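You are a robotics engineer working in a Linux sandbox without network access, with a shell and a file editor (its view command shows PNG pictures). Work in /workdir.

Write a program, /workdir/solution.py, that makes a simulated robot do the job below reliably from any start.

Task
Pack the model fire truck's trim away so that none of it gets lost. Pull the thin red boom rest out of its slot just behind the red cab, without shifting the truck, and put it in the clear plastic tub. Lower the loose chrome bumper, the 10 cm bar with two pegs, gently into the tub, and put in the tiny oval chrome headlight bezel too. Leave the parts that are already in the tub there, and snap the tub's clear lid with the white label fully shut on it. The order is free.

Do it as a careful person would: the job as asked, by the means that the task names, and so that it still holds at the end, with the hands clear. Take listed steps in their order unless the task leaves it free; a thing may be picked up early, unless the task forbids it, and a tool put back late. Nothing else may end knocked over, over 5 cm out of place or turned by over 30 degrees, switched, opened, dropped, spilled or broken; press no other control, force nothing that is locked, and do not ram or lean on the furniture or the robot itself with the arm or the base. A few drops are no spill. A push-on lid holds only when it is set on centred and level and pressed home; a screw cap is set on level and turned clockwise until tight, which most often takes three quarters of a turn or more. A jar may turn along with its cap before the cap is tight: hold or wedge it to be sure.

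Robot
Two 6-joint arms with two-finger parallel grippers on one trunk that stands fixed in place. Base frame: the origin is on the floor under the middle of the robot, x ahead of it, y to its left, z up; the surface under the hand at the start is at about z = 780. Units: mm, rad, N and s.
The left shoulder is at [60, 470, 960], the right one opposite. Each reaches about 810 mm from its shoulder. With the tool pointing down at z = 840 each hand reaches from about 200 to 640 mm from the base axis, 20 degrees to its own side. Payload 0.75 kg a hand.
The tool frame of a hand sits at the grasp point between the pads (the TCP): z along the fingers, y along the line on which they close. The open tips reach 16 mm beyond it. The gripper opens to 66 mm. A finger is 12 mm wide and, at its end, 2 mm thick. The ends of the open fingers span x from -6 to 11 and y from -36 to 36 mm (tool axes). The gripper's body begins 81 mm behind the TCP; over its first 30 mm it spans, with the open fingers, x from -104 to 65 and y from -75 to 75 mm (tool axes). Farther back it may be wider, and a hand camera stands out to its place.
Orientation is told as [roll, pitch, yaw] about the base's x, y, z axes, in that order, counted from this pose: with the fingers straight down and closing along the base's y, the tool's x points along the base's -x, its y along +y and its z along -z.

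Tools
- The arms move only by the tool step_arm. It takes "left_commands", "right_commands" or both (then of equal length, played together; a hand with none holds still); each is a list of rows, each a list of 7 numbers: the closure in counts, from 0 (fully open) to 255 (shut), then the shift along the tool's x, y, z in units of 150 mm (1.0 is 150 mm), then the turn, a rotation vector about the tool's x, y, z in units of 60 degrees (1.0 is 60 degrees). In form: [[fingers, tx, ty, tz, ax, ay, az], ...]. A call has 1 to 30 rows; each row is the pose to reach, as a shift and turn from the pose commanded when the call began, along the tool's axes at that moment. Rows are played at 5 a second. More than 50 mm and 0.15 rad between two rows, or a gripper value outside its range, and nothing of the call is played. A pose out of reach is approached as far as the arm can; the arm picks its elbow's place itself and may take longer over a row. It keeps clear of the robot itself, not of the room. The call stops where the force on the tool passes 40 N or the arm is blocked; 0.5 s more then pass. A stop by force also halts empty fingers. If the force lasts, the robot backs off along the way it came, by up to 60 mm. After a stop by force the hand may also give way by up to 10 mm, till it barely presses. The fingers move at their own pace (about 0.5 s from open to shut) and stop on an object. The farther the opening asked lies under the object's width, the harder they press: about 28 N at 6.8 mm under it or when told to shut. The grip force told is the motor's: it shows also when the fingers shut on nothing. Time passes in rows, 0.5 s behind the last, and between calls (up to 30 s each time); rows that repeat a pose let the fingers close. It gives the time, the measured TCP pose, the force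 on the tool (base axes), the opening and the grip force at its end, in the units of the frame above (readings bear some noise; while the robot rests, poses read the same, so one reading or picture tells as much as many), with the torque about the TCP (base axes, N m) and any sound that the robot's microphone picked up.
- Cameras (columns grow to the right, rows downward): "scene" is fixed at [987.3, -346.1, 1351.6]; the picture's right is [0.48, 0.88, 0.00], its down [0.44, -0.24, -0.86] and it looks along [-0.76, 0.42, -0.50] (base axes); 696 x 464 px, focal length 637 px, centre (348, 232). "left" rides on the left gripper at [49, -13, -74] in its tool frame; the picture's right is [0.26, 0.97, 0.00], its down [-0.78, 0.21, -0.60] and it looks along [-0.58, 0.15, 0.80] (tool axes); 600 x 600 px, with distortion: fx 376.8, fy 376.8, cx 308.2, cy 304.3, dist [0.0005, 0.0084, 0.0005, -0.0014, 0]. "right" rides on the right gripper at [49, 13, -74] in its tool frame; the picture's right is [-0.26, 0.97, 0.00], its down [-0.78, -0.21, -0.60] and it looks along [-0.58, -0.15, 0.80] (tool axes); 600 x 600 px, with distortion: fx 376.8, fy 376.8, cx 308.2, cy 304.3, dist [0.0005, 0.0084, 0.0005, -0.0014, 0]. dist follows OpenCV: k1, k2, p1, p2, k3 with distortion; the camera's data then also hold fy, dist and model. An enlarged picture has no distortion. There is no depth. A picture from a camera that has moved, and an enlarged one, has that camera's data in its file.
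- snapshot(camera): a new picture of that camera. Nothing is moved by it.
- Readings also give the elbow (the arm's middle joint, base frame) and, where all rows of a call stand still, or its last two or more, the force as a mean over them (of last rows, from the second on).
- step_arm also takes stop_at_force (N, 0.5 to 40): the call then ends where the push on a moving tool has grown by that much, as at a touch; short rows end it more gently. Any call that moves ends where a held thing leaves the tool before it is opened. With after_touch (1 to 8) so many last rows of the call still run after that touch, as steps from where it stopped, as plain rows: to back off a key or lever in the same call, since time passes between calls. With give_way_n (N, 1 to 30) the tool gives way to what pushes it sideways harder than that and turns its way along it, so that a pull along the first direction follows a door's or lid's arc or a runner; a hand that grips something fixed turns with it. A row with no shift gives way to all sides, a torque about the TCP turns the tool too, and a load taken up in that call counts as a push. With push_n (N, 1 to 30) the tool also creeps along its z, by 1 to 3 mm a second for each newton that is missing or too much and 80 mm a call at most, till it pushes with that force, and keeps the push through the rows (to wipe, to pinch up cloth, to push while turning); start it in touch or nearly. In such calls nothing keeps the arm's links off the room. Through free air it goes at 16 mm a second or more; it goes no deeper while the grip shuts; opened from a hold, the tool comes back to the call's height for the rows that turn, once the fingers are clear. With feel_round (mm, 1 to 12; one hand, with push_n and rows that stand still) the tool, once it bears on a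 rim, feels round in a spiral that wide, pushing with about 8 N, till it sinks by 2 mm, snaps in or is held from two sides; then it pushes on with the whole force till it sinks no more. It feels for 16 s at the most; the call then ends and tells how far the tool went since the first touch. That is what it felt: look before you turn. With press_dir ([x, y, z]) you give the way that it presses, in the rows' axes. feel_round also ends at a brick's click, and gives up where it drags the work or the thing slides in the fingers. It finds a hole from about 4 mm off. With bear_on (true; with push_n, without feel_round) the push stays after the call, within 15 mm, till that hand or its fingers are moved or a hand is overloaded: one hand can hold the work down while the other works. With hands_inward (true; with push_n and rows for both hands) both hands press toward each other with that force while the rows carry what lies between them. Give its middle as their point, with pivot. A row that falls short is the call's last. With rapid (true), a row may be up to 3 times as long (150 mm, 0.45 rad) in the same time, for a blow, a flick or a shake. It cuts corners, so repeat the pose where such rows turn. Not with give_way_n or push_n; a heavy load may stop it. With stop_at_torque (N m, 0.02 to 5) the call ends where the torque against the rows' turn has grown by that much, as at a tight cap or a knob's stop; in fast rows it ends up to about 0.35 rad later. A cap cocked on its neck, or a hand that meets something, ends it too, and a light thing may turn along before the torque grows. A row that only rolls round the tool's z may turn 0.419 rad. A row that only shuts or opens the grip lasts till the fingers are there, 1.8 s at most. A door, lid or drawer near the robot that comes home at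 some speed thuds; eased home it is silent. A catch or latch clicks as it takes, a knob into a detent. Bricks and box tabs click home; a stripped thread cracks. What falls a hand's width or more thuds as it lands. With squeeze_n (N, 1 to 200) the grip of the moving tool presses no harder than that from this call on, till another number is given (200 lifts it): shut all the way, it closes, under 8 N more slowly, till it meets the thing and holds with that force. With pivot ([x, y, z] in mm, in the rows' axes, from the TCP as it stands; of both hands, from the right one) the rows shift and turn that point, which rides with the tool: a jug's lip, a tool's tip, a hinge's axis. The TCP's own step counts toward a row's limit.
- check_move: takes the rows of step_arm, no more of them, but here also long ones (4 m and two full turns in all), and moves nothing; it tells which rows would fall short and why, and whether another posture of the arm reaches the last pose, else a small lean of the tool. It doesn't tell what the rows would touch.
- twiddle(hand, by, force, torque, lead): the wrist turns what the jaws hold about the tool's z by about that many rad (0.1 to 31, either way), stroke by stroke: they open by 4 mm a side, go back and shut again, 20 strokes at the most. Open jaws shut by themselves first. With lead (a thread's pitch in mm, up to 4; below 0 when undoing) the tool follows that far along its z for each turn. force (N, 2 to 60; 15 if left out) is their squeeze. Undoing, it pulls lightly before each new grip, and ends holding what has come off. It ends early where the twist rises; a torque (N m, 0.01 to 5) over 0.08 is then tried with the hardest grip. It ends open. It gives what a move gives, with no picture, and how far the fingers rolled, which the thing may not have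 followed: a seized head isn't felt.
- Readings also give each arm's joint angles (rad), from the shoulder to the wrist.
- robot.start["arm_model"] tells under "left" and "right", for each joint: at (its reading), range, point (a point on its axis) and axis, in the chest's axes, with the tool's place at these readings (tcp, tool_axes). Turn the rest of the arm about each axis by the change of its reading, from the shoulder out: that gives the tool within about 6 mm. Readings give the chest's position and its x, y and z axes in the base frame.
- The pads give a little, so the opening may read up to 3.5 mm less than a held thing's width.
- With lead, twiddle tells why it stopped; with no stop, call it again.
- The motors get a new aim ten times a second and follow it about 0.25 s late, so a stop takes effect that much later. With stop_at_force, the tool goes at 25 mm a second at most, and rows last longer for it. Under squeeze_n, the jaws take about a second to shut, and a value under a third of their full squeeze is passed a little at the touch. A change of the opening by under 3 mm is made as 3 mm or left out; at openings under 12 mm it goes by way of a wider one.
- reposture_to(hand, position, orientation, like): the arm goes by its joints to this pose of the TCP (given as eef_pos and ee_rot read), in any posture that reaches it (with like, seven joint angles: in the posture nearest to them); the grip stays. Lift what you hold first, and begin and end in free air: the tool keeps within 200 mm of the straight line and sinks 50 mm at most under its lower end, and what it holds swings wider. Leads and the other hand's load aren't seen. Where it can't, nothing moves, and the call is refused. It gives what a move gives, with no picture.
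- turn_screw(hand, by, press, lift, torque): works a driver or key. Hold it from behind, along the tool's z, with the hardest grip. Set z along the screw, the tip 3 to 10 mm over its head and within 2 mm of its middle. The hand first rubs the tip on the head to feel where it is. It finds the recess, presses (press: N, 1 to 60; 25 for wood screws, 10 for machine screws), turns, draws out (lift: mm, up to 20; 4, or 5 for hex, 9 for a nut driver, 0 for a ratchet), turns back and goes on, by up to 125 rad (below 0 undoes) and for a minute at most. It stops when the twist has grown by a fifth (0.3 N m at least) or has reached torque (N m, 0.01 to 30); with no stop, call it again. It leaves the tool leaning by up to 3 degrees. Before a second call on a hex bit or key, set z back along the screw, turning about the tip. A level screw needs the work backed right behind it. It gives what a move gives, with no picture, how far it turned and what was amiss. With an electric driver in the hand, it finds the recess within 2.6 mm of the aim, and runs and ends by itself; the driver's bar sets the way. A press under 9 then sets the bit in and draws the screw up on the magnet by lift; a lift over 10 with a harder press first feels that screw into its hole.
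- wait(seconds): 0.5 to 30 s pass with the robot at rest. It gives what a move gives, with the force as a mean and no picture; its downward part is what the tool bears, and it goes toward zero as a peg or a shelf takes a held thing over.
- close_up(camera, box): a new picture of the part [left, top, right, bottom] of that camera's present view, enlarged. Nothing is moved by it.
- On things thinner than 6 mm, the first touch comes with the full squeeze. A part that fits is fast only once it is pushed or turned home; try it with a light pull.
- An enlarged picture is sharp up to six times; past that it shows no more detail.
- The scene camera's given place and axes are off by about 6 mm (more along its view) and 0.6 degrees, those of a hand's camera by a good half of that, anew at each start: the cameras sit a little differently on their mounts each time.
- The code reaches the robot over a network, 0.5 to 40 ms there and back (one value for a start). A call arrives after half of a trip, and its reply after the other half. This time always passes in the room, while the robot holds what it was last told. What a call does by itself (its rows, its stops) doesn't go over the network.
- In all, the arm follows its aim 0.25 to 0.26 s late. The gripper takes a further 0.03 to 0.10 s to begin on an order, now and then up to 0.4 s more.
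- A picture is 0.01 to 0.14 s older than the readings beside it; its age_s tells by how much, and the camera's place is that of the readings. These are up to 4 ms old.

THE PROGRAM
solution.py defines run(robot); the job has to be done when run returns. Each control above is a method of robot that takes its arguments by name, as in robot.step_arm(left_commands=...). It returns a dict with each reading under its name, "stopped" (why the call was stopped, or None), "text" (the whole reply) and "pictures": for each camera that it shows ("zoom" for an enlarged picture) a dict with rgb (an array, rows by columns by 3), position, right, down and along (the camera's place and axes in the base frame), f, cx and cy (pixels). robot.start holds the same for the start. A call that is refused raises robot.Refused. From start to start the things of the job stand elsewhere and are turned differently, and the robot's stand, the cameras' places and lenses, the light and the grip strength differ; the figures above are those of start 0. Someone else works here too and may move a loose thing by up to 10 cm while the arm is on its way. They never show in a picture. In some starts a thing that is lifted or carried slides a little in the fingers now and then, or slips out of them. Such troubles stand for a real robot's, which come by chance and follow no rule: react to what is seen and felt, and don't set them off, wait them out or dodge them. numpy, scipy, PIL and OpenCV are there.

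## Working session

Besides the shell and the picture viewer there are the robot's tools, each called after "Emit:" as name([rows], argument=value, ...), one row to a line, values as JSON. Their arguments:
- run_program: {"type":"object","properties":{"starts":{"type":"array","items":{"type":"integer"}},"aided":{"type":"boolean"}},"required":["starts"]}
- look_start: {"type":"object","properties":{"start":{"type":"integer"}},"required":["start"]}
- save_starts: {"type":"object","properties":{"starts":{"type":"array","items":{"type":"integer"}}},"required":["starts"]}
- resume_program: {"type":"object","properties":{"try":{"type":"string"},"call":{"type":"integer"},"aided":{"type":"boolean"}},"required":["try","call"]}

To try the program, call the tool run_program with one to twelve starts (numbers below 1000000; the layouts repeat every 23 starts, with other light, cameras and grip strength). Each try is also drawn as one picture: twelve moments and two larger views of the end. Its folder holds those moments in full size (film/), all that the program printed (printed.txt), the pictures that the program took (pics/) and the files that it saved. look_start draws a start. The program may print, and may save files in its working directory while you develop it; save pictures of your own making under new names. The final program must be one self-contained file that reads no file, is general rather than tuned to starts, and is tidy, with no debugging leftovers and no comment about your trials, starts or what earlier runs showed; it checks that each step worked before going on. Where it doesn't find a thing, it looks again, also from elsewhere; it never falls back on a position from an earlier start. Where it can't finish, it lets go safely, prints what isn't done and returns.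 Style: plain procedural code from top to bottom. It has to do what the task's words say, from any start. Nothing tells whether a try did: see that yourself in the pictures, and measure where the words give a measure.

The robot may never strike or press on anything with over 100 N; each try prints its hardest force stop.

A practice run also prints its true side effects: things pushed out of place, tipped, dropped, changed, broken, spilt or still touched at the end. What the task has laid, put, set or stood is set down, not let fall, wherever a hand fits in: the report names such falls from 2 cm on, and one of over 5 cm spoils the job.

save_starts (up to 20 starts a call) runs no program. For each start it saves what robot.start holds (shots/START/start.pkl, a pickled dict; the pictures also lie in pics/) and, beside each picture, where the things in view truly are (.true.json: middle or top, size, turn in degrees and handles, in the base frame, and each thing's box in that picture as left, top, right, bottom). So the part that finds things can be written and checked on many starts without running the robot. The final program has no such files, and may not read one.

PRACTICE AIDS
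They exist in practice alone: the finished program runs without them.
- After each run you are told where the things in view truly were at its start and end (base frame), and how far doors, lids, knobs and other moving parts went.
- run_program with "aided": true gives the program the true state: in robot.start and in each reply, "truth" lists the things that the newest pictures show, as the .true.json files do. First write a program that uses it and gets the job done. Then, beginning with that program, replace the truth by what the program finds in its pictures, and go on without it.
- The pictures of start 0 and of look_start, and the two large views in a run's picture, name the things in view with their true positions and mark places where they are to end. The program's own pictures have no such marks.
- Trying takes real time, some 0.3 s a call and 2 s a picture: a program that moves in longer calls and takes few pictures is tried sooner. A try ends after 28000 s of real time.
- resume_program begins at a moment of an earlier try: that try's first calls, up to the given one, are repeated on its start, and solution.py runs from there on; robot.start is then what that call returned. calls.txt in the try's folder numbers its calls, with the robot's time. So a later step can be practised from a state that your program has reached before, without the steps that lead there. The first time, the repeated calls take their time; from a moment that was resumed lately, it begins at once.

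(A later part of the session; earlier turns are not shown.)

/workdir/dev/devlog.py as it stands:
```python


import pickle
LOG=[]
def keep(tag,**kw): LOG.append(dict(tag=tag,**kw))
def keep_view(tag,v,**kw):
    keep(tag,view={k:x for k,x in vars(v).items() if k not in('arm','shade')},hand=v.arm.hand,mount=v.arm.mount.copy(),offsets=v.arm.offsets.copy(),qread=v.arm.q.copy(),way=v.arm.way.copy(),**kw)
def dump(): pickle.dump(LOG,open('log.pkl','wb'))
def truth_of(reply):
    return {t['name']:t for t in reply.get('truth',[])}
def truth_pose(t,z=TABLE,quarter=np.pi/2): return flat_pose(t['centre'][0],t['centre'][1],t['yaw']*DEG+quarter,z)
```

```bash
cd /workdir; ls -la . src dev runs; cat dev/build.sh; cat src/10_geom.py src/20_view.py
```

```text
.:
total 64
drwxr-xr-x  9 agent agent  4096 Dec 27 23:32 .
drwxr-xr-x 22 root  root   4096 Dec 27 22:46 ..
drwxr-xr-x  2 agent agent  4096 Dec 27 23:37 __pycache__
drwxr-xr-x  2 agent agent  4096 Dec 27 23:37 dev
drwxr-xr-x  2 agent agent  4096 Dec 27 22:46 pics
drwxr-xr-x 12 agent agent  4096 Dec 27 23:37 runs
drwxr-xr-x 42 agent agent  4096 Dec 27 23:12 shots
-rw-r--r--  1 agent agent 24593 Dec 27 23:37 solution.py
drwxr-xr-x  2 agent agent  4096 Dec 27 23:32 src
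drwxr-xr-x  3 agent agent  4096 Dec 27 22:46 start0

dev:
total 9552
drwxr-xr-x 2 agent agent    4096 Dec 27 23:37 .
drwxr-xr-x 9 agent agent    4096 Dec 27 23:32 ..
-rw-r--r-- 1 agent agent    1370 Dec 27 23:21 X0.pkl
-rw-r--r-- 1 agent agent     987 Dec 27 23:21 X1.pkl
-rwxr-xr-x 1 agent agent     269 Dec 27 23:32 build.sh
-rw-r--r-- 1 agent agent  107123 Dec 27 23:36 cal.pkl
-rw-r--r-- 1 agent agent     538 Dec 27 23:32 devlog.py
-rw-r--r-- 1 agent agent    1349 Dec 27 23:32 exp_cal.py
-rw-r--r-- 1 agent agent     808 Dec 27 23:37 exp_fr.py
-rw-r--r-- 1 agent agent    3236 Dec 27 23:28 fing2.py
-rw-r--r-- 1 agent agent     809 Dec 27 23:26 fingers.py
-rw-r--r-- 1 agent agent    3794 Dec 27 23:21 fit0.py
-rw-r--r-- 1 agent agent    1659 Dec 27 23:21 fit1.py
-rw-r--r-- 1 agent agent     885 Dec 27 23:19 kin.py
-rw-r--r-- 1 agent agent    1088 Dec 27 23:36 ld.py
-rw-r--r-- 1 agent agent    1439 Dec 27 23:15 lib0.py
-rw-r--r-- 1 agent agent 1055980 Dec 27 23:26 m1.png
-rw-r--r-- 1 agent agent 4629979 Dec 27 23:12 m2.png
-rw-r--r-- 1 agent agent     582 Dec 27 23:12 mont.py
-rw-r--r-- 1 agent agent 1794330 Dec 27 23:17 r18.png
-rw-r--r-- 1 agent agent 2056063 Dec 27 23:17 r5.png
-rw-r--r-- 1 agent agent   23785 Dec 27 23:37 sol.py
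-rw-r--r-- 1 agent agent     581 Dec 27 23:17 t1.py
-rw-r--r-- 1 agent agent     635 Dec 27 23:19 t2.py
-rw-r--r-- 1 agent agent    2264 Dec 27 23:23 t3.py
-rw-r--r-- 1 agent agent    1801 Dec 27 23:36 t4.py
-rw-r--r-- 1 agent agent     541 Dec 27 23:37 t5.py
-rw-r--r-- 1 agent agent    1092 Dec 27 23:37 t6.py
-rw-r--r-- 1 agent agent    1029 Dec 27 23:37 t7.py
-rw-r--r-- 1 agent agent     994 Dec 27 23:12 tab.py
-rw-r--r-- 1 agent agent    1130 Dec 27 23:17 u.py

runs:
total 48
drwxr-xr-x 12 agent agent 4096 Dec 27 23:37 .
drwxr-xr-x  9 agent agent 4096 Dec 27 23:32 ..
drwxr-xr-x  3 agent agent 4096 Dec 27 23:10 002_start1
drwxr-xr-x  4 agent agent 4096 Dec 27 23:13 004_start0
drwxr-xr-x  4 agent agent 4096 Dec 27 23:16 005_start18
drwxr-xr-x  4 agent agent 4096 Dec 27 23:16 005_start5
drwxr-xr-x  4 agent agent 4096 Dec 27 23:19 006_start18
drwxr-xr-x  4 agent agent 4096 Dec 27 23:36 007_start18
drwxr-xr-x  4 agent agent 4096 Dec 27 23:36 007_start28
drwxr-xr-x  4 agent agent 4096 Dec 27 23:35 007_start4
drwxr-xr-x  4 agent agent 4096 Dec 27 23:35 007_start5
drwxr-xr-x  4 agent agent 4096 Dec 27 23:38 008_start18

src:
total 40
drwxr-xr-x 2 agent agent 4096 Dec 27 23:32 .
drwxr-xr-x 9 agent agent 4096 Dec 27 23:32 ..
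-rw-r--r-- 1 agent agent 3891 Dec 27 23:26 10_geom.py
-rw-r--r-- 1 agent agent 6162 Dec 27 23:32 20_view.py
-rw-r--r-- 1 agent agent 2335 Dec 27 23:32 25_hand.py
-rw-r--r-- 1 agent agent 6304 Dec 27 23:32 30_rim.py
-rw-r--r-- 1 agent agent 4555 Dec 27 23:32 40_move.py
#!/bin/bash
# usage: build.sh [experiment.py]
cd /workdir
if [ -n "$1" ]; then cat src/[0-8]*.py dev/devlog.py dev/$1 > solution.py; else cat src/*.py > solution.py; fi
cat src/[0-8]*.py dev/devlog.py > dev/sol.py
python3 -m py_compile solution.py && wc -l solution.py
from types import SimpleNamespace

import cv2
import numpy as np
from scipy import fft, ndimage
from scipy.optimize import least_squares
from scipy.spatial.transform import Rotation

# ---------------------------------------------------------------- geometry
# Lengths are in mm and angles in rad. A pose is a 4 x 4 matrix in the base frame.

DEG = np.pi / 180
UP = np.array([0.0, 0.0, 1.0])
TABLE = 780.0
TOOL_DOWN = np.diag([-1.0, 1.0, -1.0])
TIP = 16.0                      # fingertips beyond the TCP
FULL_OPENING = 66.0
SHOULDER = {"left": np.array([60.0, 470.0, 960.0]), "right": np.array([60.0, -470.0, 960.0])}
OTHER = {"left": "right", "right": "left"}
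UPPER_ARM, FOREARM, HAND_LENGTH, ELBOW_OFFSET = 305.8, 299.9, 199.6, 0.1962


def rot_x(a):
    c, s = np.cos(a), np.sin(a)
    return np.array([[1, 0, 0], [0, c, -s], [0, s, c]])


def rot_y(a):
    c, s = np.cos(a), np.sin(a)
    return np.array([[c, 0, s], [0, 1, 0], [-s, 0, c]])


def rot_z(a):
    c, s = np.cos(a), np.sin(a)
    return np.array([[c, -s, 0], [s, c, 0], [0, 0, 1]])


def rot_of(vector):
    return cv2.Rodrigues(np.asarray(vector, float))[0]


def vector_of(rotation):
    return Rotation.from_matrix(rotation).as_rotvec()


def unit(v):
    return v / np.linalg.norm(v, axis=-1, keepdims=True)


def wrap(a, period=2 * np.pi):
    return (a + period / 2) % period - period / 2


def pose(rotation, position):
    result = np.eye(4)
    result[:3, :3], result[:3, 3] = rotation, position
    return result


def flat_pose(x, y, yaw, z=TABLE):
    return pose(rot_z(yaw), (x, y, z))


def inverse(frame):
    return pose(frame[:3, :3].T, -frame[:3, :3].T @ frame[:3, 3])


def apply(frame, points):
    return np.asarray(points, float) @ frame[:3, :3].T + frame[:3, 3]


def shifted(frame, shift):
    return pose(frame[:3, :3], frame[:3, 3] + shift)


def nudged(frame, change):
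    """The pose turned about its own origin by change[:3] and shifted by change[3:] (base axes)."""
    return pose(rot_of(change[:3]) @ frame[:3, :3], frame[:3, 3] + change[3:6])


def difference(a, b):
    """The change that nudges pose b into pose a."""
    return np.r_[vector_of(a[:3, :3] @ b[:3, :3].T), a[:3, 3] - b[:3, 3]]


def yaw_of(frame):
    return np.arctan2(frame[1, 0], frame[0, 0])


def tilt_of(frame):
    return np.arccos(np.clip(frame[2, 2], -1, 1))


def forward_kinematics(hand, q):
    waist = rot_z(q[0])
    forearm = waist @ rot_y(q[1] + q[2])
    tool = forearm @ rot_z(q[3]) @ rot_y(q[4]) @ rot_z(q[5])
    elbow = SHOULDER[hand] + (waist @ rot_y(q[1] + ELBOW_OFFSET))[:, 2] * UPPER_ARM
    return pose(tool, elbow + forearm[:, 2] * FOREARM + tool[:, 2] * HAND_LENGTH)


def wrist_of(hand, tool):
    """The wrist's place as seen from the shoulder."""
    return tool[:3, 3] - tool[:3, 2] * HAND_LENGTH - SHOULDER[hand]


def inverse_kinematics(hand, tool):
    wrist = wrist_of(hand, tool)
    span = min(np.linalg.norm(wrist), UPPER_ARM + FOREARM - 0.3)
    lean = np.arctan2(np.hypot(wrist[0], wrist[1]), wrist[2])
    above = np.arccos(np.clip((UPPER_ARM ** 2 + span ** 2 - FOREARM ** 2) / (2 * UPPER_ARM * span), -1, 1))
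    below = np.arccos(np.clip((FOREARM ** 2 + span ** 2 - UPPER_ARM ** 2) / (2 * FOREARM * span), -1, 1))
    waist, shoulder = np.arctan2(wrist[1], wrist[0]), lean - above - ELBOW_OFFSET
    rest = (rot_z(waist) @ rot_y(lean + below)).T @ tool[:3, :3]
    return np.array([waist, shoulder, lean + below - shoulder, np.arctan2(rest[1, 2], rest[0, 2]),
                     np.arccos(np.clip(rest[2, 2], -1, 1)), np.arctan2(rest[2, 1], -rest[2, 0])])


def reachable(hand, tool, span=592.0):
    """Whether the arm reaches this pose with room to spare in every joint."""
    q = inverse_kinematics(hand, tool)
    return bool(250 < np.linalg.norm(wrist_of(hand, tool)) < span and q[1] < 1.15
                and abs(q[3]) < 1.9 and 0.3 < q[4] < 2.08 and abs(q[5]) < 2.85)


# ---------------------------------------------------------------- pictures

def nominal_mount(hand):
    """The hand camera's pose in the tool frame, as drawn."""
    side = 1 if hand == "right" else -1
    axes = np.array([[-0.2559 * side, 0.9667, 0.0], [-0.7758, -0.2055 * side, -0.5966],
                     [-0.5769, -0.1521 * side, 0.8026]])
    return pose(Rotation.from_matrix(axes.T).as_matrix(), (48.6, 12.95 * side, -74.5))


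def view_of(arm, picture):
    """A picture with its lens, the joint readings behind it and the fingers' opening."""
    axes = Rotation.from_matrix(np.array([picture["right"], picture["down"], picture["along"]]).T)
    told = pose(axes.as_matrix(), picture["position"])
    q = inverse_kinematics(arm.hand, told @ inverse(nominal_mount(arm.hand)))
    dist = picture.get("dist")
    return SimpleNamespace(rgb=np.ascontiguousarray(picture["rgb"]), arm=arm, q=q, opening=arm.opening,
                           focal=np.array([picture["f"], picture.get("fy") or picture["f"]]),
                           centre=np.array([picture["cx"], picture["cy"]]),
                           dist=np.zeros(5) if dist is None else np.asarray(dist, float),
                           camera=true_tool(arm, q) @ arm.mount, shade=None)


def to_pixels(view, points):
    """Pixels of points given in the camera's own frame."""
    depth = np.maximum(points[..., 2], 1.0)
    x, y = np.clip(points[..., 0] / depth, -1.5, 1.5), np.clip(points[..., 1] / depth, -1.5, 1.5)
    k1, k2, p1, p2, k3 = view.dist
    r2 = x * x + y * y
    gain = 1 + r2 * (k1 + r2 * (k2 + r2 * k3))
    bent = np.stack([x * gain + 2 * p1 * x * y + p2 * (r2 + 2 * x * x),
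                     y * gain + p1 * (r2 + 2 * y * y) + 2 * p2 * x * y], -1)
    return bent * view.focal + view.centre


def project(view, points):
    return to_pixels(view, apply(inverse(view.camera), points))


def sample(image, pixels):
    """The image's values at these pixels (an array of rows by columns by 2); NaN outside it."""
    return cv2.remap(image, pixels.astype(np.float32), None, cv2.INTER_LINEAR,
                     borderMode=cv2.BORDER_CONSTANT, borderValue=(np.nan,) * 4)


def clear_of_fingers(view):
    """The picture as floats, with NaN where the hand's own fingers are."""
    if view.shade is None:
        hidden = np.zeros(view.rgb.shape[:2], np.uint8)
        for side in (1, -1):
            for piece in (FINGER_HULL[:8], FINGER_HULL[4:]):
                corners = (piece + (0, view.opening / 2, 0)) * (1, side, 1)
                pixels = to_pixels(view, apply(inverse(view.arm.mount), corners))
                cv2.fillConvexPoly(hidden, cv2.convexHull(pixels.astype(np.int32)), 1)
        hidden = cv2.dilate(hidden, np.ones((7, 7), np.uint8)) > 0
        view.shade = np.where(hidden[..., None], np.nan, view.rgb).astype(np.float32)
    return view.shade


def plan_grid(frame, half, step):
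    """A grid of points in a frame's x-y plane: columns run along its x, rows along its y."""
    x, y = np.meshgrid(np.arange(-half[0], half[0] + step / 2, step), np.arange(-half[1], half[1] + step / 2, step))
    return apply(frame, np.stack([x, y, np.zeros_like(x)], -1))


def plan_picture(view, grid):
    """What the picture shows at the grid's points, smoothed so that a coarse grid misses no line."""
    step = np.linalg.norm(grid[0, 1] - grid[0, 0])
    nearest = np.linalg.norm(grid[::8, ::8] - view.camera[:3, 3], axis=-1).min()
    blur = 0.4 * step * view.focal[0] / nearest
    image = clear_of_fingers(view)
    return sample(cv2.GaussianBlur(image, (0, 0), blur) if blur > 0.6 else image, project(view, grid))


def across_line(view, frame, points, tangents):
    """Pixels of a line's points (given in frame) and the unit normals to the line's picture."""
    to_camera = inverse(view.camera) @ frame
    pixels = to_pixels(view, apply(to_camera, points))
    along = unit(to_pixels(view, apply(to_camera, points + 0.1 * tangents)) - pixels + 1e-12)
    return pixels, along[:, ::-1] * (1, -1)


def find_across(image, pixels, normals, reach, order, width=1.0):
    """Seeks a rising edge (order 1) or a bright line (order 2) along each normal.

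    Gives the pixels found and their strengths, 0 where there is none within reach."""
    margin = int(8 * width + 4)
    offsets = np.arange(-round(2 * reach) - margin, round(2 * reach) + margin + 1) / 2
    lines = pixels[:, None] + offsets[:, None] * normals[:, None]
    along = (normals[:, ::-1] * (1, -1))[:, None]
    profile = np.mean([sample(image, lines + k * along) for k in (-2, -1, 0, 1, 2)], 0)
    seen = np.isfinite(profile[:, margin // 2:-(margin // 2)]).all(1)
    profile = np.nan_to_num(profile - np.nan_to_num(profile[:, [len(offsets) // 2]]))
    response = ndimage.gaussian_filter1d(profile, 2 * width, axis=1, order=order)[:, margin:-margin]
    response *= (2 * width) ** order * (1 if order == 1 else -1)
    best = response.argmax(1)
    inner = np.clip(best, 1, response.shape[1] - 2)
    before, peak, after = (response[np.arange(len(best)), inner + k] for k in (-1, 0, 1))
    fine = np.clip(0.5 * (before - after) / np.minimum(before - 2 * peak + after, -1e-9), -1, 1)
    found = pixels + (offsets[margin + inner] + fine / 2)[:, None] * normals
    return found, np.where(seen & (best == inner), np.maximum(peak, 0), 0.0), seen


def settle_pose(frame, misfit, prior, scale, rounds=4):
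    """Robust Gauss-Newton fit of a pose; gives the pose and the misfit's information matrix."""
    steps = np.diag([1e-4] * 3 + [1e-2] * 3)
    for _ in range(rounds):
        errors, pulls = misfit(frame), prior(frame)
        trials = [nudged(frame, step) for step in steps]
        slopes = np.stack([misfit(t) - errors for t in trials], 1) / steps.diagonal()
        springs = np.stack([prior(t) - pulls for t in trials], 1) / steps.diagonal()
        weights = 1 / (scale ** 2 + errors ** 2) / 4
        information = slopes.T @ (slopes * weights[:, None])
        frame = nudged(frame, -np.linalg.solve(information + springs.T @ springs,
                                               slopes.T @ (weights * errors) + springs.T @ pulls))
    return frame, information
```

```bash
cd /workdir; cat src/25_hand.py src/30_rim.py src/40_move.py
```

```text
# ---------------------------------------------------------------- where the hand truly is

# Corners that enclose a finger, from its tip back to its root (tool frame, y from its inner face).
FINGER_HULL = np.array([(x, y, z) for z, xs, thick in ((16.4, (-2.2, 8.2), 1.8), (-30, (-12.5, 19.5), 17.5),
                                                       (-55, (-24, 29), 27)) for x in xs for y in (0, thick)], float)


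def finger_edges(hand, opening):
    """Points and tangents of the fingers' outline as the hand's camera sees it (tool frame)."""
    points, tangents = [], []
    for side, far_x, top in ((1, -5.8, (16.4, 13.6)), (-1, -9.2, (16.6, 12.3))):
        side *= 1 if hand == "right" else -1
        outer, inner, far = (8.0, 1.6, 16.2), (8.0, 0, 16.2), (-2.0, 0, 16.2)
        for start, end, count in (((*top, -20), outer, 14), (inner, far, 6), (far, (far_x, 0, -20), 14)):
            start, end = ((np.array(p) + (0, opening / 2, 0)) * (1, side, 1) for p in (start, end))
            points.append(start + np.linspace(0.15, 0.85, count)[:, None] * (end - start))
            tangents.append(np.tile(-side * unit(end - start), (count, 1)))
    return np.vstack(points), np.vstack(tangents)


def calibrate_mount(view):
    """Finds how the camera sits on the hand from the open fingers' outline. Tells whether it did."""
    arm = view.arm
    image = np.minimum(view.rgb.max(2), 150).astype(np.float32) / 100
    points, tangents = finger_edges(arm.hand, view.opening)
    drawn = nominal_mount(arm.hand)
    mount, spread = drawn, np.array([0.3 * DEG] * 3 + [3.0] * 3)
    for reach in (34, 20, 10, 5, 3):
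        pixels, normals = across_line(view, view.camera @ inverse(mount), points, tangents)
        found, strength, _ = find_across(image, pixels, normals, reach, 1)
        good = strength > 0.08

        def misfit(trial):
            return ((to_pixels(view, apply(inverse(trial), points)) - found) * normals).sum(1)[good]

        mount, _ = settle_pose(mount, misfit, lambda trial: difference(trial, drawn) / spread, reach / 6)
    if np.sum(np.abs(misfit(mount)) < 1.0) < 0.75 * len(points):
        return False
    arm.mount = mount
    view.camera, view.shade = true_tool(arm, view.q) @ mount, None
    return True


def true_tool(arm, q):
    return forward_kinematics(arm.hand, q + arm.offsets)


# ---------------------------------------------------------------- the clear tub and its lid
# Both show as pale lines on the wood: rounded rectangles of (half length, half width,
# corner radius, height). Their frames lie in their undersides, with x along the length.

TUB_RIM, TUB_FLOOR = (91.0, 63.1, 49.2, 49.2), (81.9, 54.0, 40.2, 1.0)
LID_PANEL, LID_CREST, LID_SKIRT = (85.1, 57.2, 43.4, 1.0), (88.1, 60.2, 46.5, 7.0), (93.6, 65.6, 51.6, 2.4)


def outline(shape, count=160):
    """Evenly spread points on a rounded rectangle, anticlockwise, and their tangents."""
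    length, width, radius, height = shape
    turn = (np.arange(4)[:, None] + np.linspace(0, 1, 40)).ravel() * np.pi / 2
    corners = np.repeat([(1, 1), (-1, 1), (-1, -1), (1, -1)], 40, 0) * (length - radius, width - radius)
    ring = corners + radius * np.c_[np.cos(turn), np.sin(turn)]
    ring, turn = np.vstack([ring, ring[:1]]), np.r_[turn, 2 * np.pi]
    run = np.r_[0, np.cumsum(np.linalg.norm(np.diff(ring, axis=0), axis=1))]
    at = np.arange(count) * run[-1] / count
    turn = np.interp(at, run, turn)
    return (np.c_[np.interp(at, run, ring[:, 0]), np.interp(at, run, ring[:, 1]), np.full(count, height)],
            np.c_[-np.sin(turn), np.cos(turn), np.zeros(count)])


def depth_inside(shape, points):
    """How far points (in the shape's frame) lie inside a rounded rectangle; below 0 outside."""
    beyond = np.abs(points[..., :2]) - (shape[0] - shape[2], shape[1] - shape[2])
    return shape[2] - np.linalg.norm(np.maximum(beyond, 0), axis=-1) - np.minimum(beyond.max(-1), 0)


def paleness(image):
    return np.log(image[..., 2] + 20)


def ring_candidates(view, shape, centre, half, count=3):
    """Flat poses at which a ring of this shape best follows the picture's pale lines."""
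    grid = plan_grid(flat_pose(*centre[:2], 0, TABLE + shape[3]), half, 1.0)
    pale = paleness(plan_picture(view, grid))
    xx, yy, xy = (ndimage.gaussian_filter(pale, 1.3, order=o, truncate=3.5) for o in ((0, 2), (2, 0), (1, 1)))
    lines = np.nan_to_num((xx - yy) + 2j * xy) * (np.nan_to_num(xx + yy) < 0)
    lines /= np.hypot(np.abs(lines), 0.02)
    lines = (cv2.GaussianBlur(lines.real, (0, 0), 2.2) + 1j * cv2.GaussianBlur(lines.imag, (0, 0), 2.2))[::2, ::2]
    size = [fft.next_fast_len(n + 52) for n in lines.shape]
    spectrum = fft.fft2(lines.astype(np.complex64), size)
    points, tangents = outline(shape, 240)
    best, best_yaw = np.full(lines.shape, -np.inf), np.zeros(lines.shape)
    for yaw in np.arange(0, 180, 7.5) * DEG:
        heading = np.exp(2j * (np.arctan2(tangents[:, 1], tangents[:, 0]) + yaw))
        for scale in (0.95, 1.0, 1.05):
            cells = np.round(points @ rot_z(yaw).T * scale / 2).astype(int)
            stencil = np.zeros(size, np.complex64)
            np.add.at(stencil, (cells[:, 1], cells[:, 0]), heading)
            score = fft.ifft2(spectrum * np.conj(fft.fft2(stencil))).real[:lines.shape[0], :lines.shape[1]]
            best_yaw[score > best] = yaw
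            best = np.maximum(best, score)
    found = []
    for _ in range(count):
        row, column = np.unravel_index(best.argmax(), best.shape)
        found.append(flat_pose(*grid[2 * row, 2 * column, :2], best_yaw[row, column]))
        best[max(row - 5, 0):row + 6, max(column - 5, 0):column + 6] = -np.inf
    return found


def fit_rings(view, guess, stages, slack):
    """Fits a pose to the picture's lines, from wide searches to narrow ones.

    A stage is (shapes, reach in mm); slack is how far the pose may be from the guess
    (tilt, turn, sideways, height). Gives the pose, the share of each line of the last
    stage that the picture bears out, and the share of it that is in view."""
    image = clear_of_fingers(view)
    pale, grey = paleness(image), paleness(image) - np.log(image[..., 0] + 20)
    spread = np.array([slack[0], slack[0], slack[1], slack[2], slack[2], slack[3]])
    frame = guess
    for shapes, reach in stages:
        per_mm = view.focal[0] / np.linalg.norm(frame[:3, 3] - view.camera[:3, 3])
        width, reach = max(0.9, 0.5 * per_mm), max(1.5, reach * per_mm)
        points, targets, normals, counts = [], [], [], []
        for shape in shapes:
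            ring, tangents = outline(shape)
            if shape == LID_SKIRT:
                toward = apply(inverse(frame), view.camera[:3, 3]) - ring
                ring[:, 2] = np.where(np.cross(toward, tangents)[:, 2] > 0, 1.0, 6.0)
                ring += 0.4 * np.cross(tangents, UP)
            pixels, across = across_line(view, frame, ring, tangents)
            found, strength, seen = (find_across(grey, pixels, across, reach, 1, width * 1.2) if shape == LID_SKIRT
                                     else find_across(pale, pixels, across, reach, 2, width))
            good = strength > 0.012
            points.append(ring[good]), targets.append(found[good]), normals.append(across[good])
            counts.append((good.sum(), seen.sum()))
        points, targets, normals = np.vstack(points), np.vstack(targets), np.vstack(normals)
        if len(points) < 25:
            return SimpleNamespace(pose=guess, support=np.zeros(len(shapes)), in_view=0.0, information=None)

        def misfit(trial):
            return ((project(view, apply(trial, points)) - targets) * normals).sum(1)

        frame, information = settle_pose(frame, misfit, lambda trial: difference(trial, guess) / spread,
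                                         max(0.3, reach / 5))
    close = np.split(np.abs(misfit(frame)) < 0.5 * width + 0.1, np.cumsum([c[0] for c in counts])[:-1])
    return SimpleNamespace(pose=frame, information=information, in_view=np.mean([c[1] for c in counts]) / 160,
                           support=np.array([c.sum() / max(n[1], 40) for c, n in zip(close, counts)]))


LOOSE = (3 * DEG, 10 * DEG, 15.0, 12.0)


def fit_tub(view, guess, slack=LOOSE, reach=8.0):
    rim, both = [TUB_RIM], [TUB_RIM, TUB_FLOOR]
    return fit_rings(view, guess, [(rim, reach), (rim, reach / 2), (rim, 2.0), (both, 3.0), (both, 1.5), (both, 1.0)], slack)


def fit_lid(view, guess, slack=LOOSE, reach=9.0):
    edge, lines = [LID_SKIRT], [LID_PANEL, LID_CREST]
    return fit_rings(view, guess, [(edge, reach), (edge, reach / 2), (edge, 2.5), (edge + lines, 1.8), (lines, 1.3), (lines, 1.0)], slack)


# ---------------------------------------------------------------- moving

# Friction makes each joint trail its aim by this much, against the way it last went.
FRICTION_LAG = np.array([3.0, 19.0, 9.0, 4.0, 6.0, 6.0]) * 1e-3
SAG = np.array([0.0, 12.0, 0.0, 0.0, 0.0, 0.0]) * 1e-3


def new_arm(robot, hand):
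    arm = SimpleNamespace(robot=robot, hand=hand, mount=nominal_mount(hand), offsets=np.zeros(6),
                          way=np.zeros(6), grip=0.0, sightings=[])
    take_readings(arm, robot.start)
    arm.aim = forward_kinematics(hand, arm.q)
    return arm


def take_readings(arm, reply):
    turn = Rotation.from_euler("xyz", reply[arm.hand + "_ee_rot"]).as_matrix()
    arm.q = inverse_kinematics(arm.hand, pose(turn @ TOOL_DOWN, reply[arm.hand + "_eef_pos"]))
    arm.opening = float(reply[arm.hand + "_grip_width"])
    arm.force = np.array(reply[arm.hand + "_wrist_force"], float)
    arm.reply = reply


def tool_now(arm):
    return true_tool(arm, arm.q)


def play(arm, aims, **options):
    """Sends the arm's aim through these poses in one call. Gives the reason for a stop, if any."""
    rows = []
    for aim in aims:
        step = inverse(arm.aim) @ aim
        rows.append([arm.grip, *(step[:3, 3] / 150).tolist(), *(vector_of(step[:3, :3]) / (60 * DEG)).tolist()])
    reply = arm.robot.step_arm(**{arm.hand + "_commands": rows}, **options)
    take_readings(arm, reply)
    arm.aim = aims[-1]
    if reply["stopped"]:
        arm.way = np.zeros(6)
        arm.aim = forward_kinematics(arm.hand, arm.q - SAG)
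    return reply["stopped"]


def joint_path(arm, goal, step):
    """Joint readings along a straight line of the TCP; the wrist rolls the way its range allows."""
    start = tool_now(arm)
    first, last = arm.q + arm.offsets, inverse_kinematics(arm.hand, goal)
    change = difference(goal, start)
    count = int(np.ceil(max(np.linalg.norm(change[3:]) / step, np.abs(last - first).max() / (step / 250), 1)))
    path = []
    for share in np.arange(1, count + 1) / count:
        pointing = unit((1 - share) * start[:3, 2] + share * goal[:3, 2])
        across = unit(np.cross((1, 0, 0) if abs(pointing[0]) < 0.8 else (0, 1, 0), pointing))
        axes = np.c_[np.cross(across, pointing), across, pointing]
        q = inverse_kinematics(arm.hand, pose(axes, start[:3, 3] + share * change[3:]))
        q[5] = first[5] + share * (last[5] - first[5])
        path.append(q - arm.offsets)
    return path


def move(arm, goal, step=35.0, rest=1, **options):
    """Moves the TCP straight to a true pose at `step` mm a row, leading each joint by its friction."""
    at, lead = arm.q.copy(), inverse_kinematics(arm.hand, arm.aim) - arm.q
    aims = [arm.aim]
    for q in joint_path(arm, goal, step):
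        going = np.abs(q - at) > 1.2e-3
        way = np.where(going, np.sign(q - at), arm.way)
        lead += (way - arm.way) * FRICTION_LAG
        at, arm.way = np.where(going, q, at), way
        last = aims[-1]
        change = difference(forward_kinematics(arm.hand, at + lead), last)
        pieces = int(max(np.linalg.norm(change[:3]) / 0.14, np.linalg.norm(change[3:]) / 47)) + 1
        aims += [nudged(last, change * k / pieces) for k in range(1, pieces + 1)]
    aims = aims[1:] + aims[-1:] * rest
    for first in range(0, len(aims), 21):
        stopped = play(arm, aims[first:first + 21], **options)
        if stopped:
            return stopped
    return None


def move_exactly(arm, goal, step=35.0, within=0.8, tries=5):
    """Moves to a pose and corrects until the fingertips read that near it."""
    for _ in range(tries):
        stopped = move(arm, goal, step)
        if stopped or np.linalg.norm(apply(tool_now(arm), (0, 0, TIP)) - apply(goal, (0, 0, TIP))) < within:
            return stopped
    return None


def set_fingers(arm, opening, rows=4, **options):
    arm.grip = float(np.clip(255 * (1 - opening / FULL_OPENING), 0, 255))
    play(arm, [arm.aim] * rows, **options)


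def snapshot(arm):
    return view_of(arm, arm.robot.snapshot(camera=arm.hand)["pictures"][arm.hand])


def tool_looking_at(arm, target, distance, yaw, slant, pixel=(0.0, -0.3)):
    """The tool pose whose camera sees the target from that far, slanted from straight down.

    The target shows at `pixel` (in focal lengths from the centre), clear of the fingers."""
    sight = arm.mount[:3, :3] @ unit(np.array([*pixel, 1.0]))
    rotation = rot_z(yaw) @ rot_y(np.arctan2(-sight[0], sight[2]) - slant) @ TOOL_DOWN
    return pose(rotation, target - rotation @ (arm.mount[:3, 3] + distance * sight))
```

```bash
cd /workdir; cat dev/devlog.py dev/ld.py dev/exp_cal.py dev/t6.py
```

```text
import pickle
LOG=[]
def keep(tag,**kw): LOG.append(dict(tag=tag,**kw))
def keep_view(tag,v,**kw):
    keep(tag,view={k:x for k,x in vars(v).items() if k not in('arm','shade')},hand=v.arm.hand,mount=v.arm.mount.copy(),offsets=v.arm.offsets.copy(),qread=v.arm.q.copy(),way=v.arm.way.copy(),**kw)
def dump(): pickle.dump(LOG,open('log.pkl','wb'))
def truth_of(reply):
    return {t['name']:t for t in reply.get('truth',[])}
def truth_pose(t,z=TABLE,quarter=np.pi/2): return flat_pose(t['centre'][0],t['centre'][1],t['yaw']*DEG+quarter,z)
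from sol import *
import glob,time
np.set_printoptions(precision=2,suppress=True,linewidth=200)
def load(path): return pickle.load(open(f'/workdir/runs/{path}/log.pkl','rb'))
def mkarm(hand): return SimpleNamespace(hand=hand,mount=nominal_mount(hand),offsets=np.zeros(6),sightings=[])
def mkview(e,arm=None):
    v=SimpleNamespace(**e['view']); v.shade=None
    if arm is None:
        arm=mkarm(e['hand']); arm.mount=e['mount']; arm.offsets=e['offsets']
    else: v.camera=true_tool(arm,v.q)@arm.mount
    v.arm=arm
    return v
def save(name,im): cv2.imwrite(name,np.nan_to_num(im)[...,::-1].clip(0,255).astype(np.uint8) if im.ndim==3 else im)
def tile(ims,cols):
    h=max(i.shape[0] for i in ims); w=max(i.shape[1] for i in ims)
    ims=[np.pad(np.nan_to_num(i),((0,h-i.shape[0]),(0,w-i.shape[1]),(0,0))) for i in ims]
    while len(ims)%cols: ims.append(ims[0]*0)
    return np.vstack([np.hstack(ims[i:i+cols]) for i in range(0,len(ims),cols)])
def dots(im,px,col=(255,0,0),r=1):
    for p in np.asarray(px).reshape(-1,2): cv2.circle(im,(int(round(p[0])),int(round(p[1]))),r,col,-1)
def run(robot):
    arms={h:new_arm(robot,h) for h in SHOULDER}
    th=truth_of(robot.start); rng=np.random.default_rng(5)
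    tub=truth_pose(th['parts tub']); lid=flat_pose(380,th['boom rest']['centre'][1]//50*50-200 if th['boom rest']['centre'][1]>0 else -350,0)
    keep('truth',th=th,tub=tub,lid=lid)
    park={h:pose(TOOL_DOWN,(300,s*400,1000)) for h,s in(('left',1),('right',-1))}
    for h in arms: move(arms[h],park[h])
    for h,arm in arms.items():
        n=0
        while n<16:
            name='lid' if h=='right' and n%3 else 'tub'
            tgt=(lid if name=='lid' else tub)[:3,3]+(0,0,0 if name=='lid' else 25)
            g=tool_looking_at(arm,tgt,rng.uniform(190,300),rng.uniform(-np.pi,np.pi) if n else 0,rng.uniform(0,50)*DEG)
            if not reachable(h,g) or g[2,3]<875 or tilt_of(g)<np.pi-35*DEG or g[0,3]<260: 
                continue
            n+=1
            hi=tool_now(arm)
            for k in range(4):
                q0=arm.q.copy(); w0=arm.way.copy(); move(arm,g)
                keep('move',hand=h,q0=q0,w0=w0,q=arm.q.copy(),w=arm.way.copy(),aim=inverse_kinematics(h,arm.aim),goal=inverse_kinematics(h,g),k=k,err=difference(tool_now(arm),g))
                if k and np.linalg.norm(difference(tool_now(arm),g)[3:])<0.8: break
            keep_view(name,snapshot(arm))
        move(arm,park[h])
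    dump()
from ld import *
D=pickle.load(open('cal.pkl','rb'))
def errs(ds,model,z):
    o=[]
    for d in ds:
        true=d['obj']@inverse(d['seen'])@inverse(d['mount'])
        o.append(difference(true,model(d,z))*np.r_[[1/DEG]*3,1,1,1])
    return np.array(o)
def m0(d,z): return forward_kinematics(d['h'],d['q'])
def m1(d,z): return forward_kinematics(d['h'],d['q']+z[:6]*DEG)
def m2(d,z): return forward_kinematics(d['h'],d['q']+z[:6]*DEG)@pose(rot_of(z[6:9]*DEG),z[9:12])
def m3(d,z): return nudged(m2(d,z),np.r_[z[12:15]*DEG,z[15:18]])
def m4(d,z): return forward_kinematics(d['h'],d['q']+z[:6]*DEG+z[6:12]*DEG*d['way'])
for name,m,n in [('none',m0,1),('offs',m1,6),('offs+tool',m2,12),('offs+tool+base',m3,18),('offs+way',m4,12)]:
  print(name)
  for s in [5,18,4,28]:
    for h in ['left','right']:
        ds=[d for d in D if d['s']==s and d['h']==h and d['sup'].min()>.55]
        z=least_squares(lambda z:np.r_[(errs(ds,m,z)/[.3,.3,.3,1,1,1]).ravel(),z*.1],np.zeros(n),loss='soft_l1').x
        e=errs(ds,m,z); print('  ',s,h,len(ds),'rms',np.sqrt((e**2).mean(0)),z if n>1 else e.mean(0))
```

```bash
cd /workdir; ls runs/004_start0/pics runs/005_start5/pics runs/006_start18/pics runs/008_start18 | head -120; cat shots/0/pics/*scene*.true.json | head -150; cat dev/mont.py
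```

```text
runs/004_start0/pics:
000_left.json
000_left.png
000_right.json
000_right.png
000_scene.json
000_scene.png
001_scene.json
001_scene.png
002_zoom.json
002_zoom.png
003_scene.json
003_scene.png
004_zoom.json
004_zoom.png
005_scene.json
005_scene.png
006_zoom.json
006_zoom.png
009_right.json
009_right.png
010_zoom.json
010_zoom.png
014_left.json
014_left.png
015_zoom.json
015_zoom.png
017_left.json
017_left.png
018_zoom.json
018_zoom.png
021_left.json
021_left.png
022_zoom.json
022_zoom.png

runs/005_start5/pics:
000_left.json
000_left.png
000_right.json
000_right.png
000_scene.json
000_scene.png
003_right.json
003_right.png
005_right.json
005_right.png
008_right.json
008_right.png
010_right.json
010_right.png
012_right.json
012_right.png
015_right.json
015_right.png
017_right.json
017_right.png
020_right.json
020_right.png
022_right.json
022_right.png
024_right.json
024_right.png
027_right.json
027_right.png
029_right.json
029_right.png
031_right.json
031_right.png
034_right.json
034_right.png
035_zoom.json
035_zoom.png

runs/006_start18/pics:
000_left.json
000_left.png
000_right.json
000_right.png
000_scene.json
000_scene.png
006_right.json
006_right.png
007_zoom.json
007_zoom.png
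009_right.json
009_right.png
010_zoom.json
010_zoom.png
013_right.json
013_right.png
014_zoom.json
014_zoom.png
015_right.json
015_right.png
016_zoom.json
016_zoom.png
019_right.json
019_right.png
020_zoom.json
020_zoom.png
023_right.json
023_right.png
024_zoom.json
024_zoom.png
026_right.json
026_right.png
027_zoom.json
027_zoom.png
029_right.json
029_right.png
030_zoom.json
030_zoom.png
033_right.json
033_right.png
034_zoom.json
034_zoom.png
036_right.json
036_right.png
037_zoom.json
{"time_s": 0.0, "things": [{"name": "boom rest", "centre": [638.0, 53.0, 854.0], "size": [3.0, 42.0, 27.0], "yaw": -89.0, "tilt": 0, "foot_top_z": [841.0, 868.0], "box": [504, 380, 535, 421]}, {"name": "parts tub", "centre": [414.0, 41.0, 805.0], "size": [128.0, 184.0, 50.0], "yaw": -124.0, "tilt": 0, "foot_top_z": [780.0, 830.0], "box": [344, 272, 443, 382]}, {"name": "chrome bumper", "centre": [376.0, 179.0, 792.0], "size": [37.0, 96.0, 25.0], "yaw": -89.0, "tilt": 0, "foot_top_z": [780.0, 805.0], "box": [440, 273, 482, 313]}, {"name": "headlight bezel", "centre": [433.0, 264.0, 782.0], "size": [15.0, 8.0, 4.0], "yaw": -26.0, "tilt": 0, "foot_top_z": [780.0, 784.0], "box": [522, 296, 529, 304]}, {"name": "roof beacon", "centre": [419.0, 23.0, 786.0], "size": [9.0, 9.0, 12.0], "yaw": -128.0, "tilt": 100, "foot_top_z": [779.0, 792.0], "box": [380, 339, 387, 347]}, {"name": "tub lid", "centre": [380.0, -150.0, 783.0], "size": [132.0, 188.0, 7.0], "yaw": -90.0, "tilt": 0, "foot_top_z": [780.0, 787.0], "box": [193, 321, 319, 424]}, {"name": "model extinguisher", "centre": [376.0, 61.0, 785.0], "size": [7.0, 25.0, 7.0], "yaw": -118.0, "tilt": 15, "foot_top_z": [780.0, 789.0], "box": [388, 311, 394, 325]}, {"name": "roof beacon", "centre": [439.0, 48.0, 786.0], "size": [9.0, 9.0, 12.0], "yaw":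 -128.0, "tilt": 100, "foot_top_z": [779.0, 792.0], "box": [404, 342, 411, 350]}, {"name": "model extinguisher", "centre": [389.0, 78.0, 785.0], "size": [7.0, 25.0, 7.0], "yaw": -128.0, "tilt": 15, "foot_top_z": [780.0, 789.0], "box": [403, 313, 409, 326]}, {"name": "model fire truck", "centre": [640.0, -49.0, 824.0], "size": [452.0, 101.0, 66.0], "yaw": -89.0, "tilt": 0, "foot_top_z": [790.0, 857.0], "box": [308, 368, 615, 464]}, {"name": "rear left wheel", "centre": [608.0, -175.0, 804.0], "moves": "turns", "axis": [1.0, 0.02, 0.0], "pivot": [608.0, -175.0, 804.0], "now": -0.0, "shut_open": [0.0, 360.0]}, {"name": "front left wheel", "centre": [595.0, 104.0, 804.0], "moves": "turns", "axis": [1.0, 0.02, 0.0], "pivot": [595.0, 104.0, 804.0], "now": -0.0, "shut_open": [0.0, 360.0]}, {"name": "truck cab", "centre": [637.0, 128.0, 841.0], "size": [111.0, 99.0, 76.0], "yaw": -89.0, "tilt": 0, "foot_top_z": [803.0, 879.0], "box": [503, 341, 619, 456]}, {"name": "front right wheel", "centre": [679.0, 106.0, 804.0], "moves": "turns", "axis": [1.0, 0.02, 0.0], "pivot": [679.0, 106.0, 804.0], "now": -0.0, "shut_open": [0.0, 360.0], "box": [561, 429, 591, 461]}]}import sys,cv2,numpy as np
def mont(files,out,cols,w):
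    ims=[]
    for f in files:
        im=cv2.imread(f) if isinstance(f,str) else f
        im=cv2.resize(im,(w,int(im.shape[0]*w/im.shape[1])),interpolation=cv2.INTER_AREA)
        ims.append(im)
    h=max(i.shape[0] for i in ims)
    ims=[np.pad(i,((0,h-i.shape[0]),(0,0),(0,0))) for i in ims]
    while len(ims)%cols: ims.append(ims[0]*0)
    cv2.imwrite(out,np.vstack([np.hstack(ims[i:i+cols]) for i in range(0,len(ims),cols)]))
if __name__=='__main__':
    mont(sys.argv[4:],sys.argv[1],int(sys.argv[2]),int(sys.argv[3]))
```

View /workdir/start0/pics/000_scene.png

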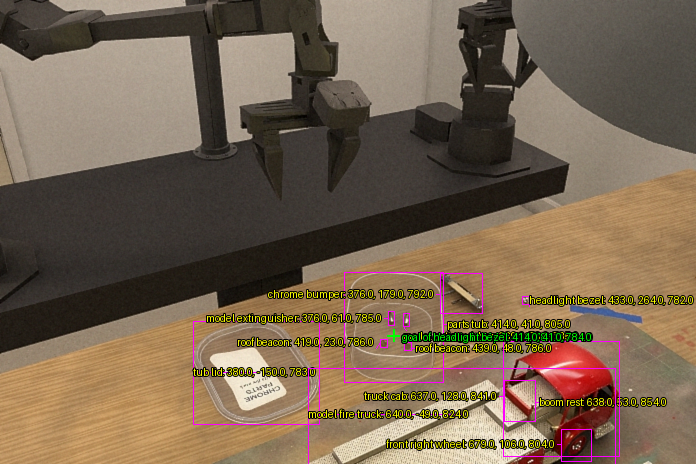

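```bash
cd /workdir; python3 dev/mont.py dev/m1.png 3 600 runs/004_start0/pics/{002_zoom,004_zoom,006_zoom,014_left,015_zoom,017_left,018_zoom,021_left,022_zoom}.png
```

```text
(no output)
```

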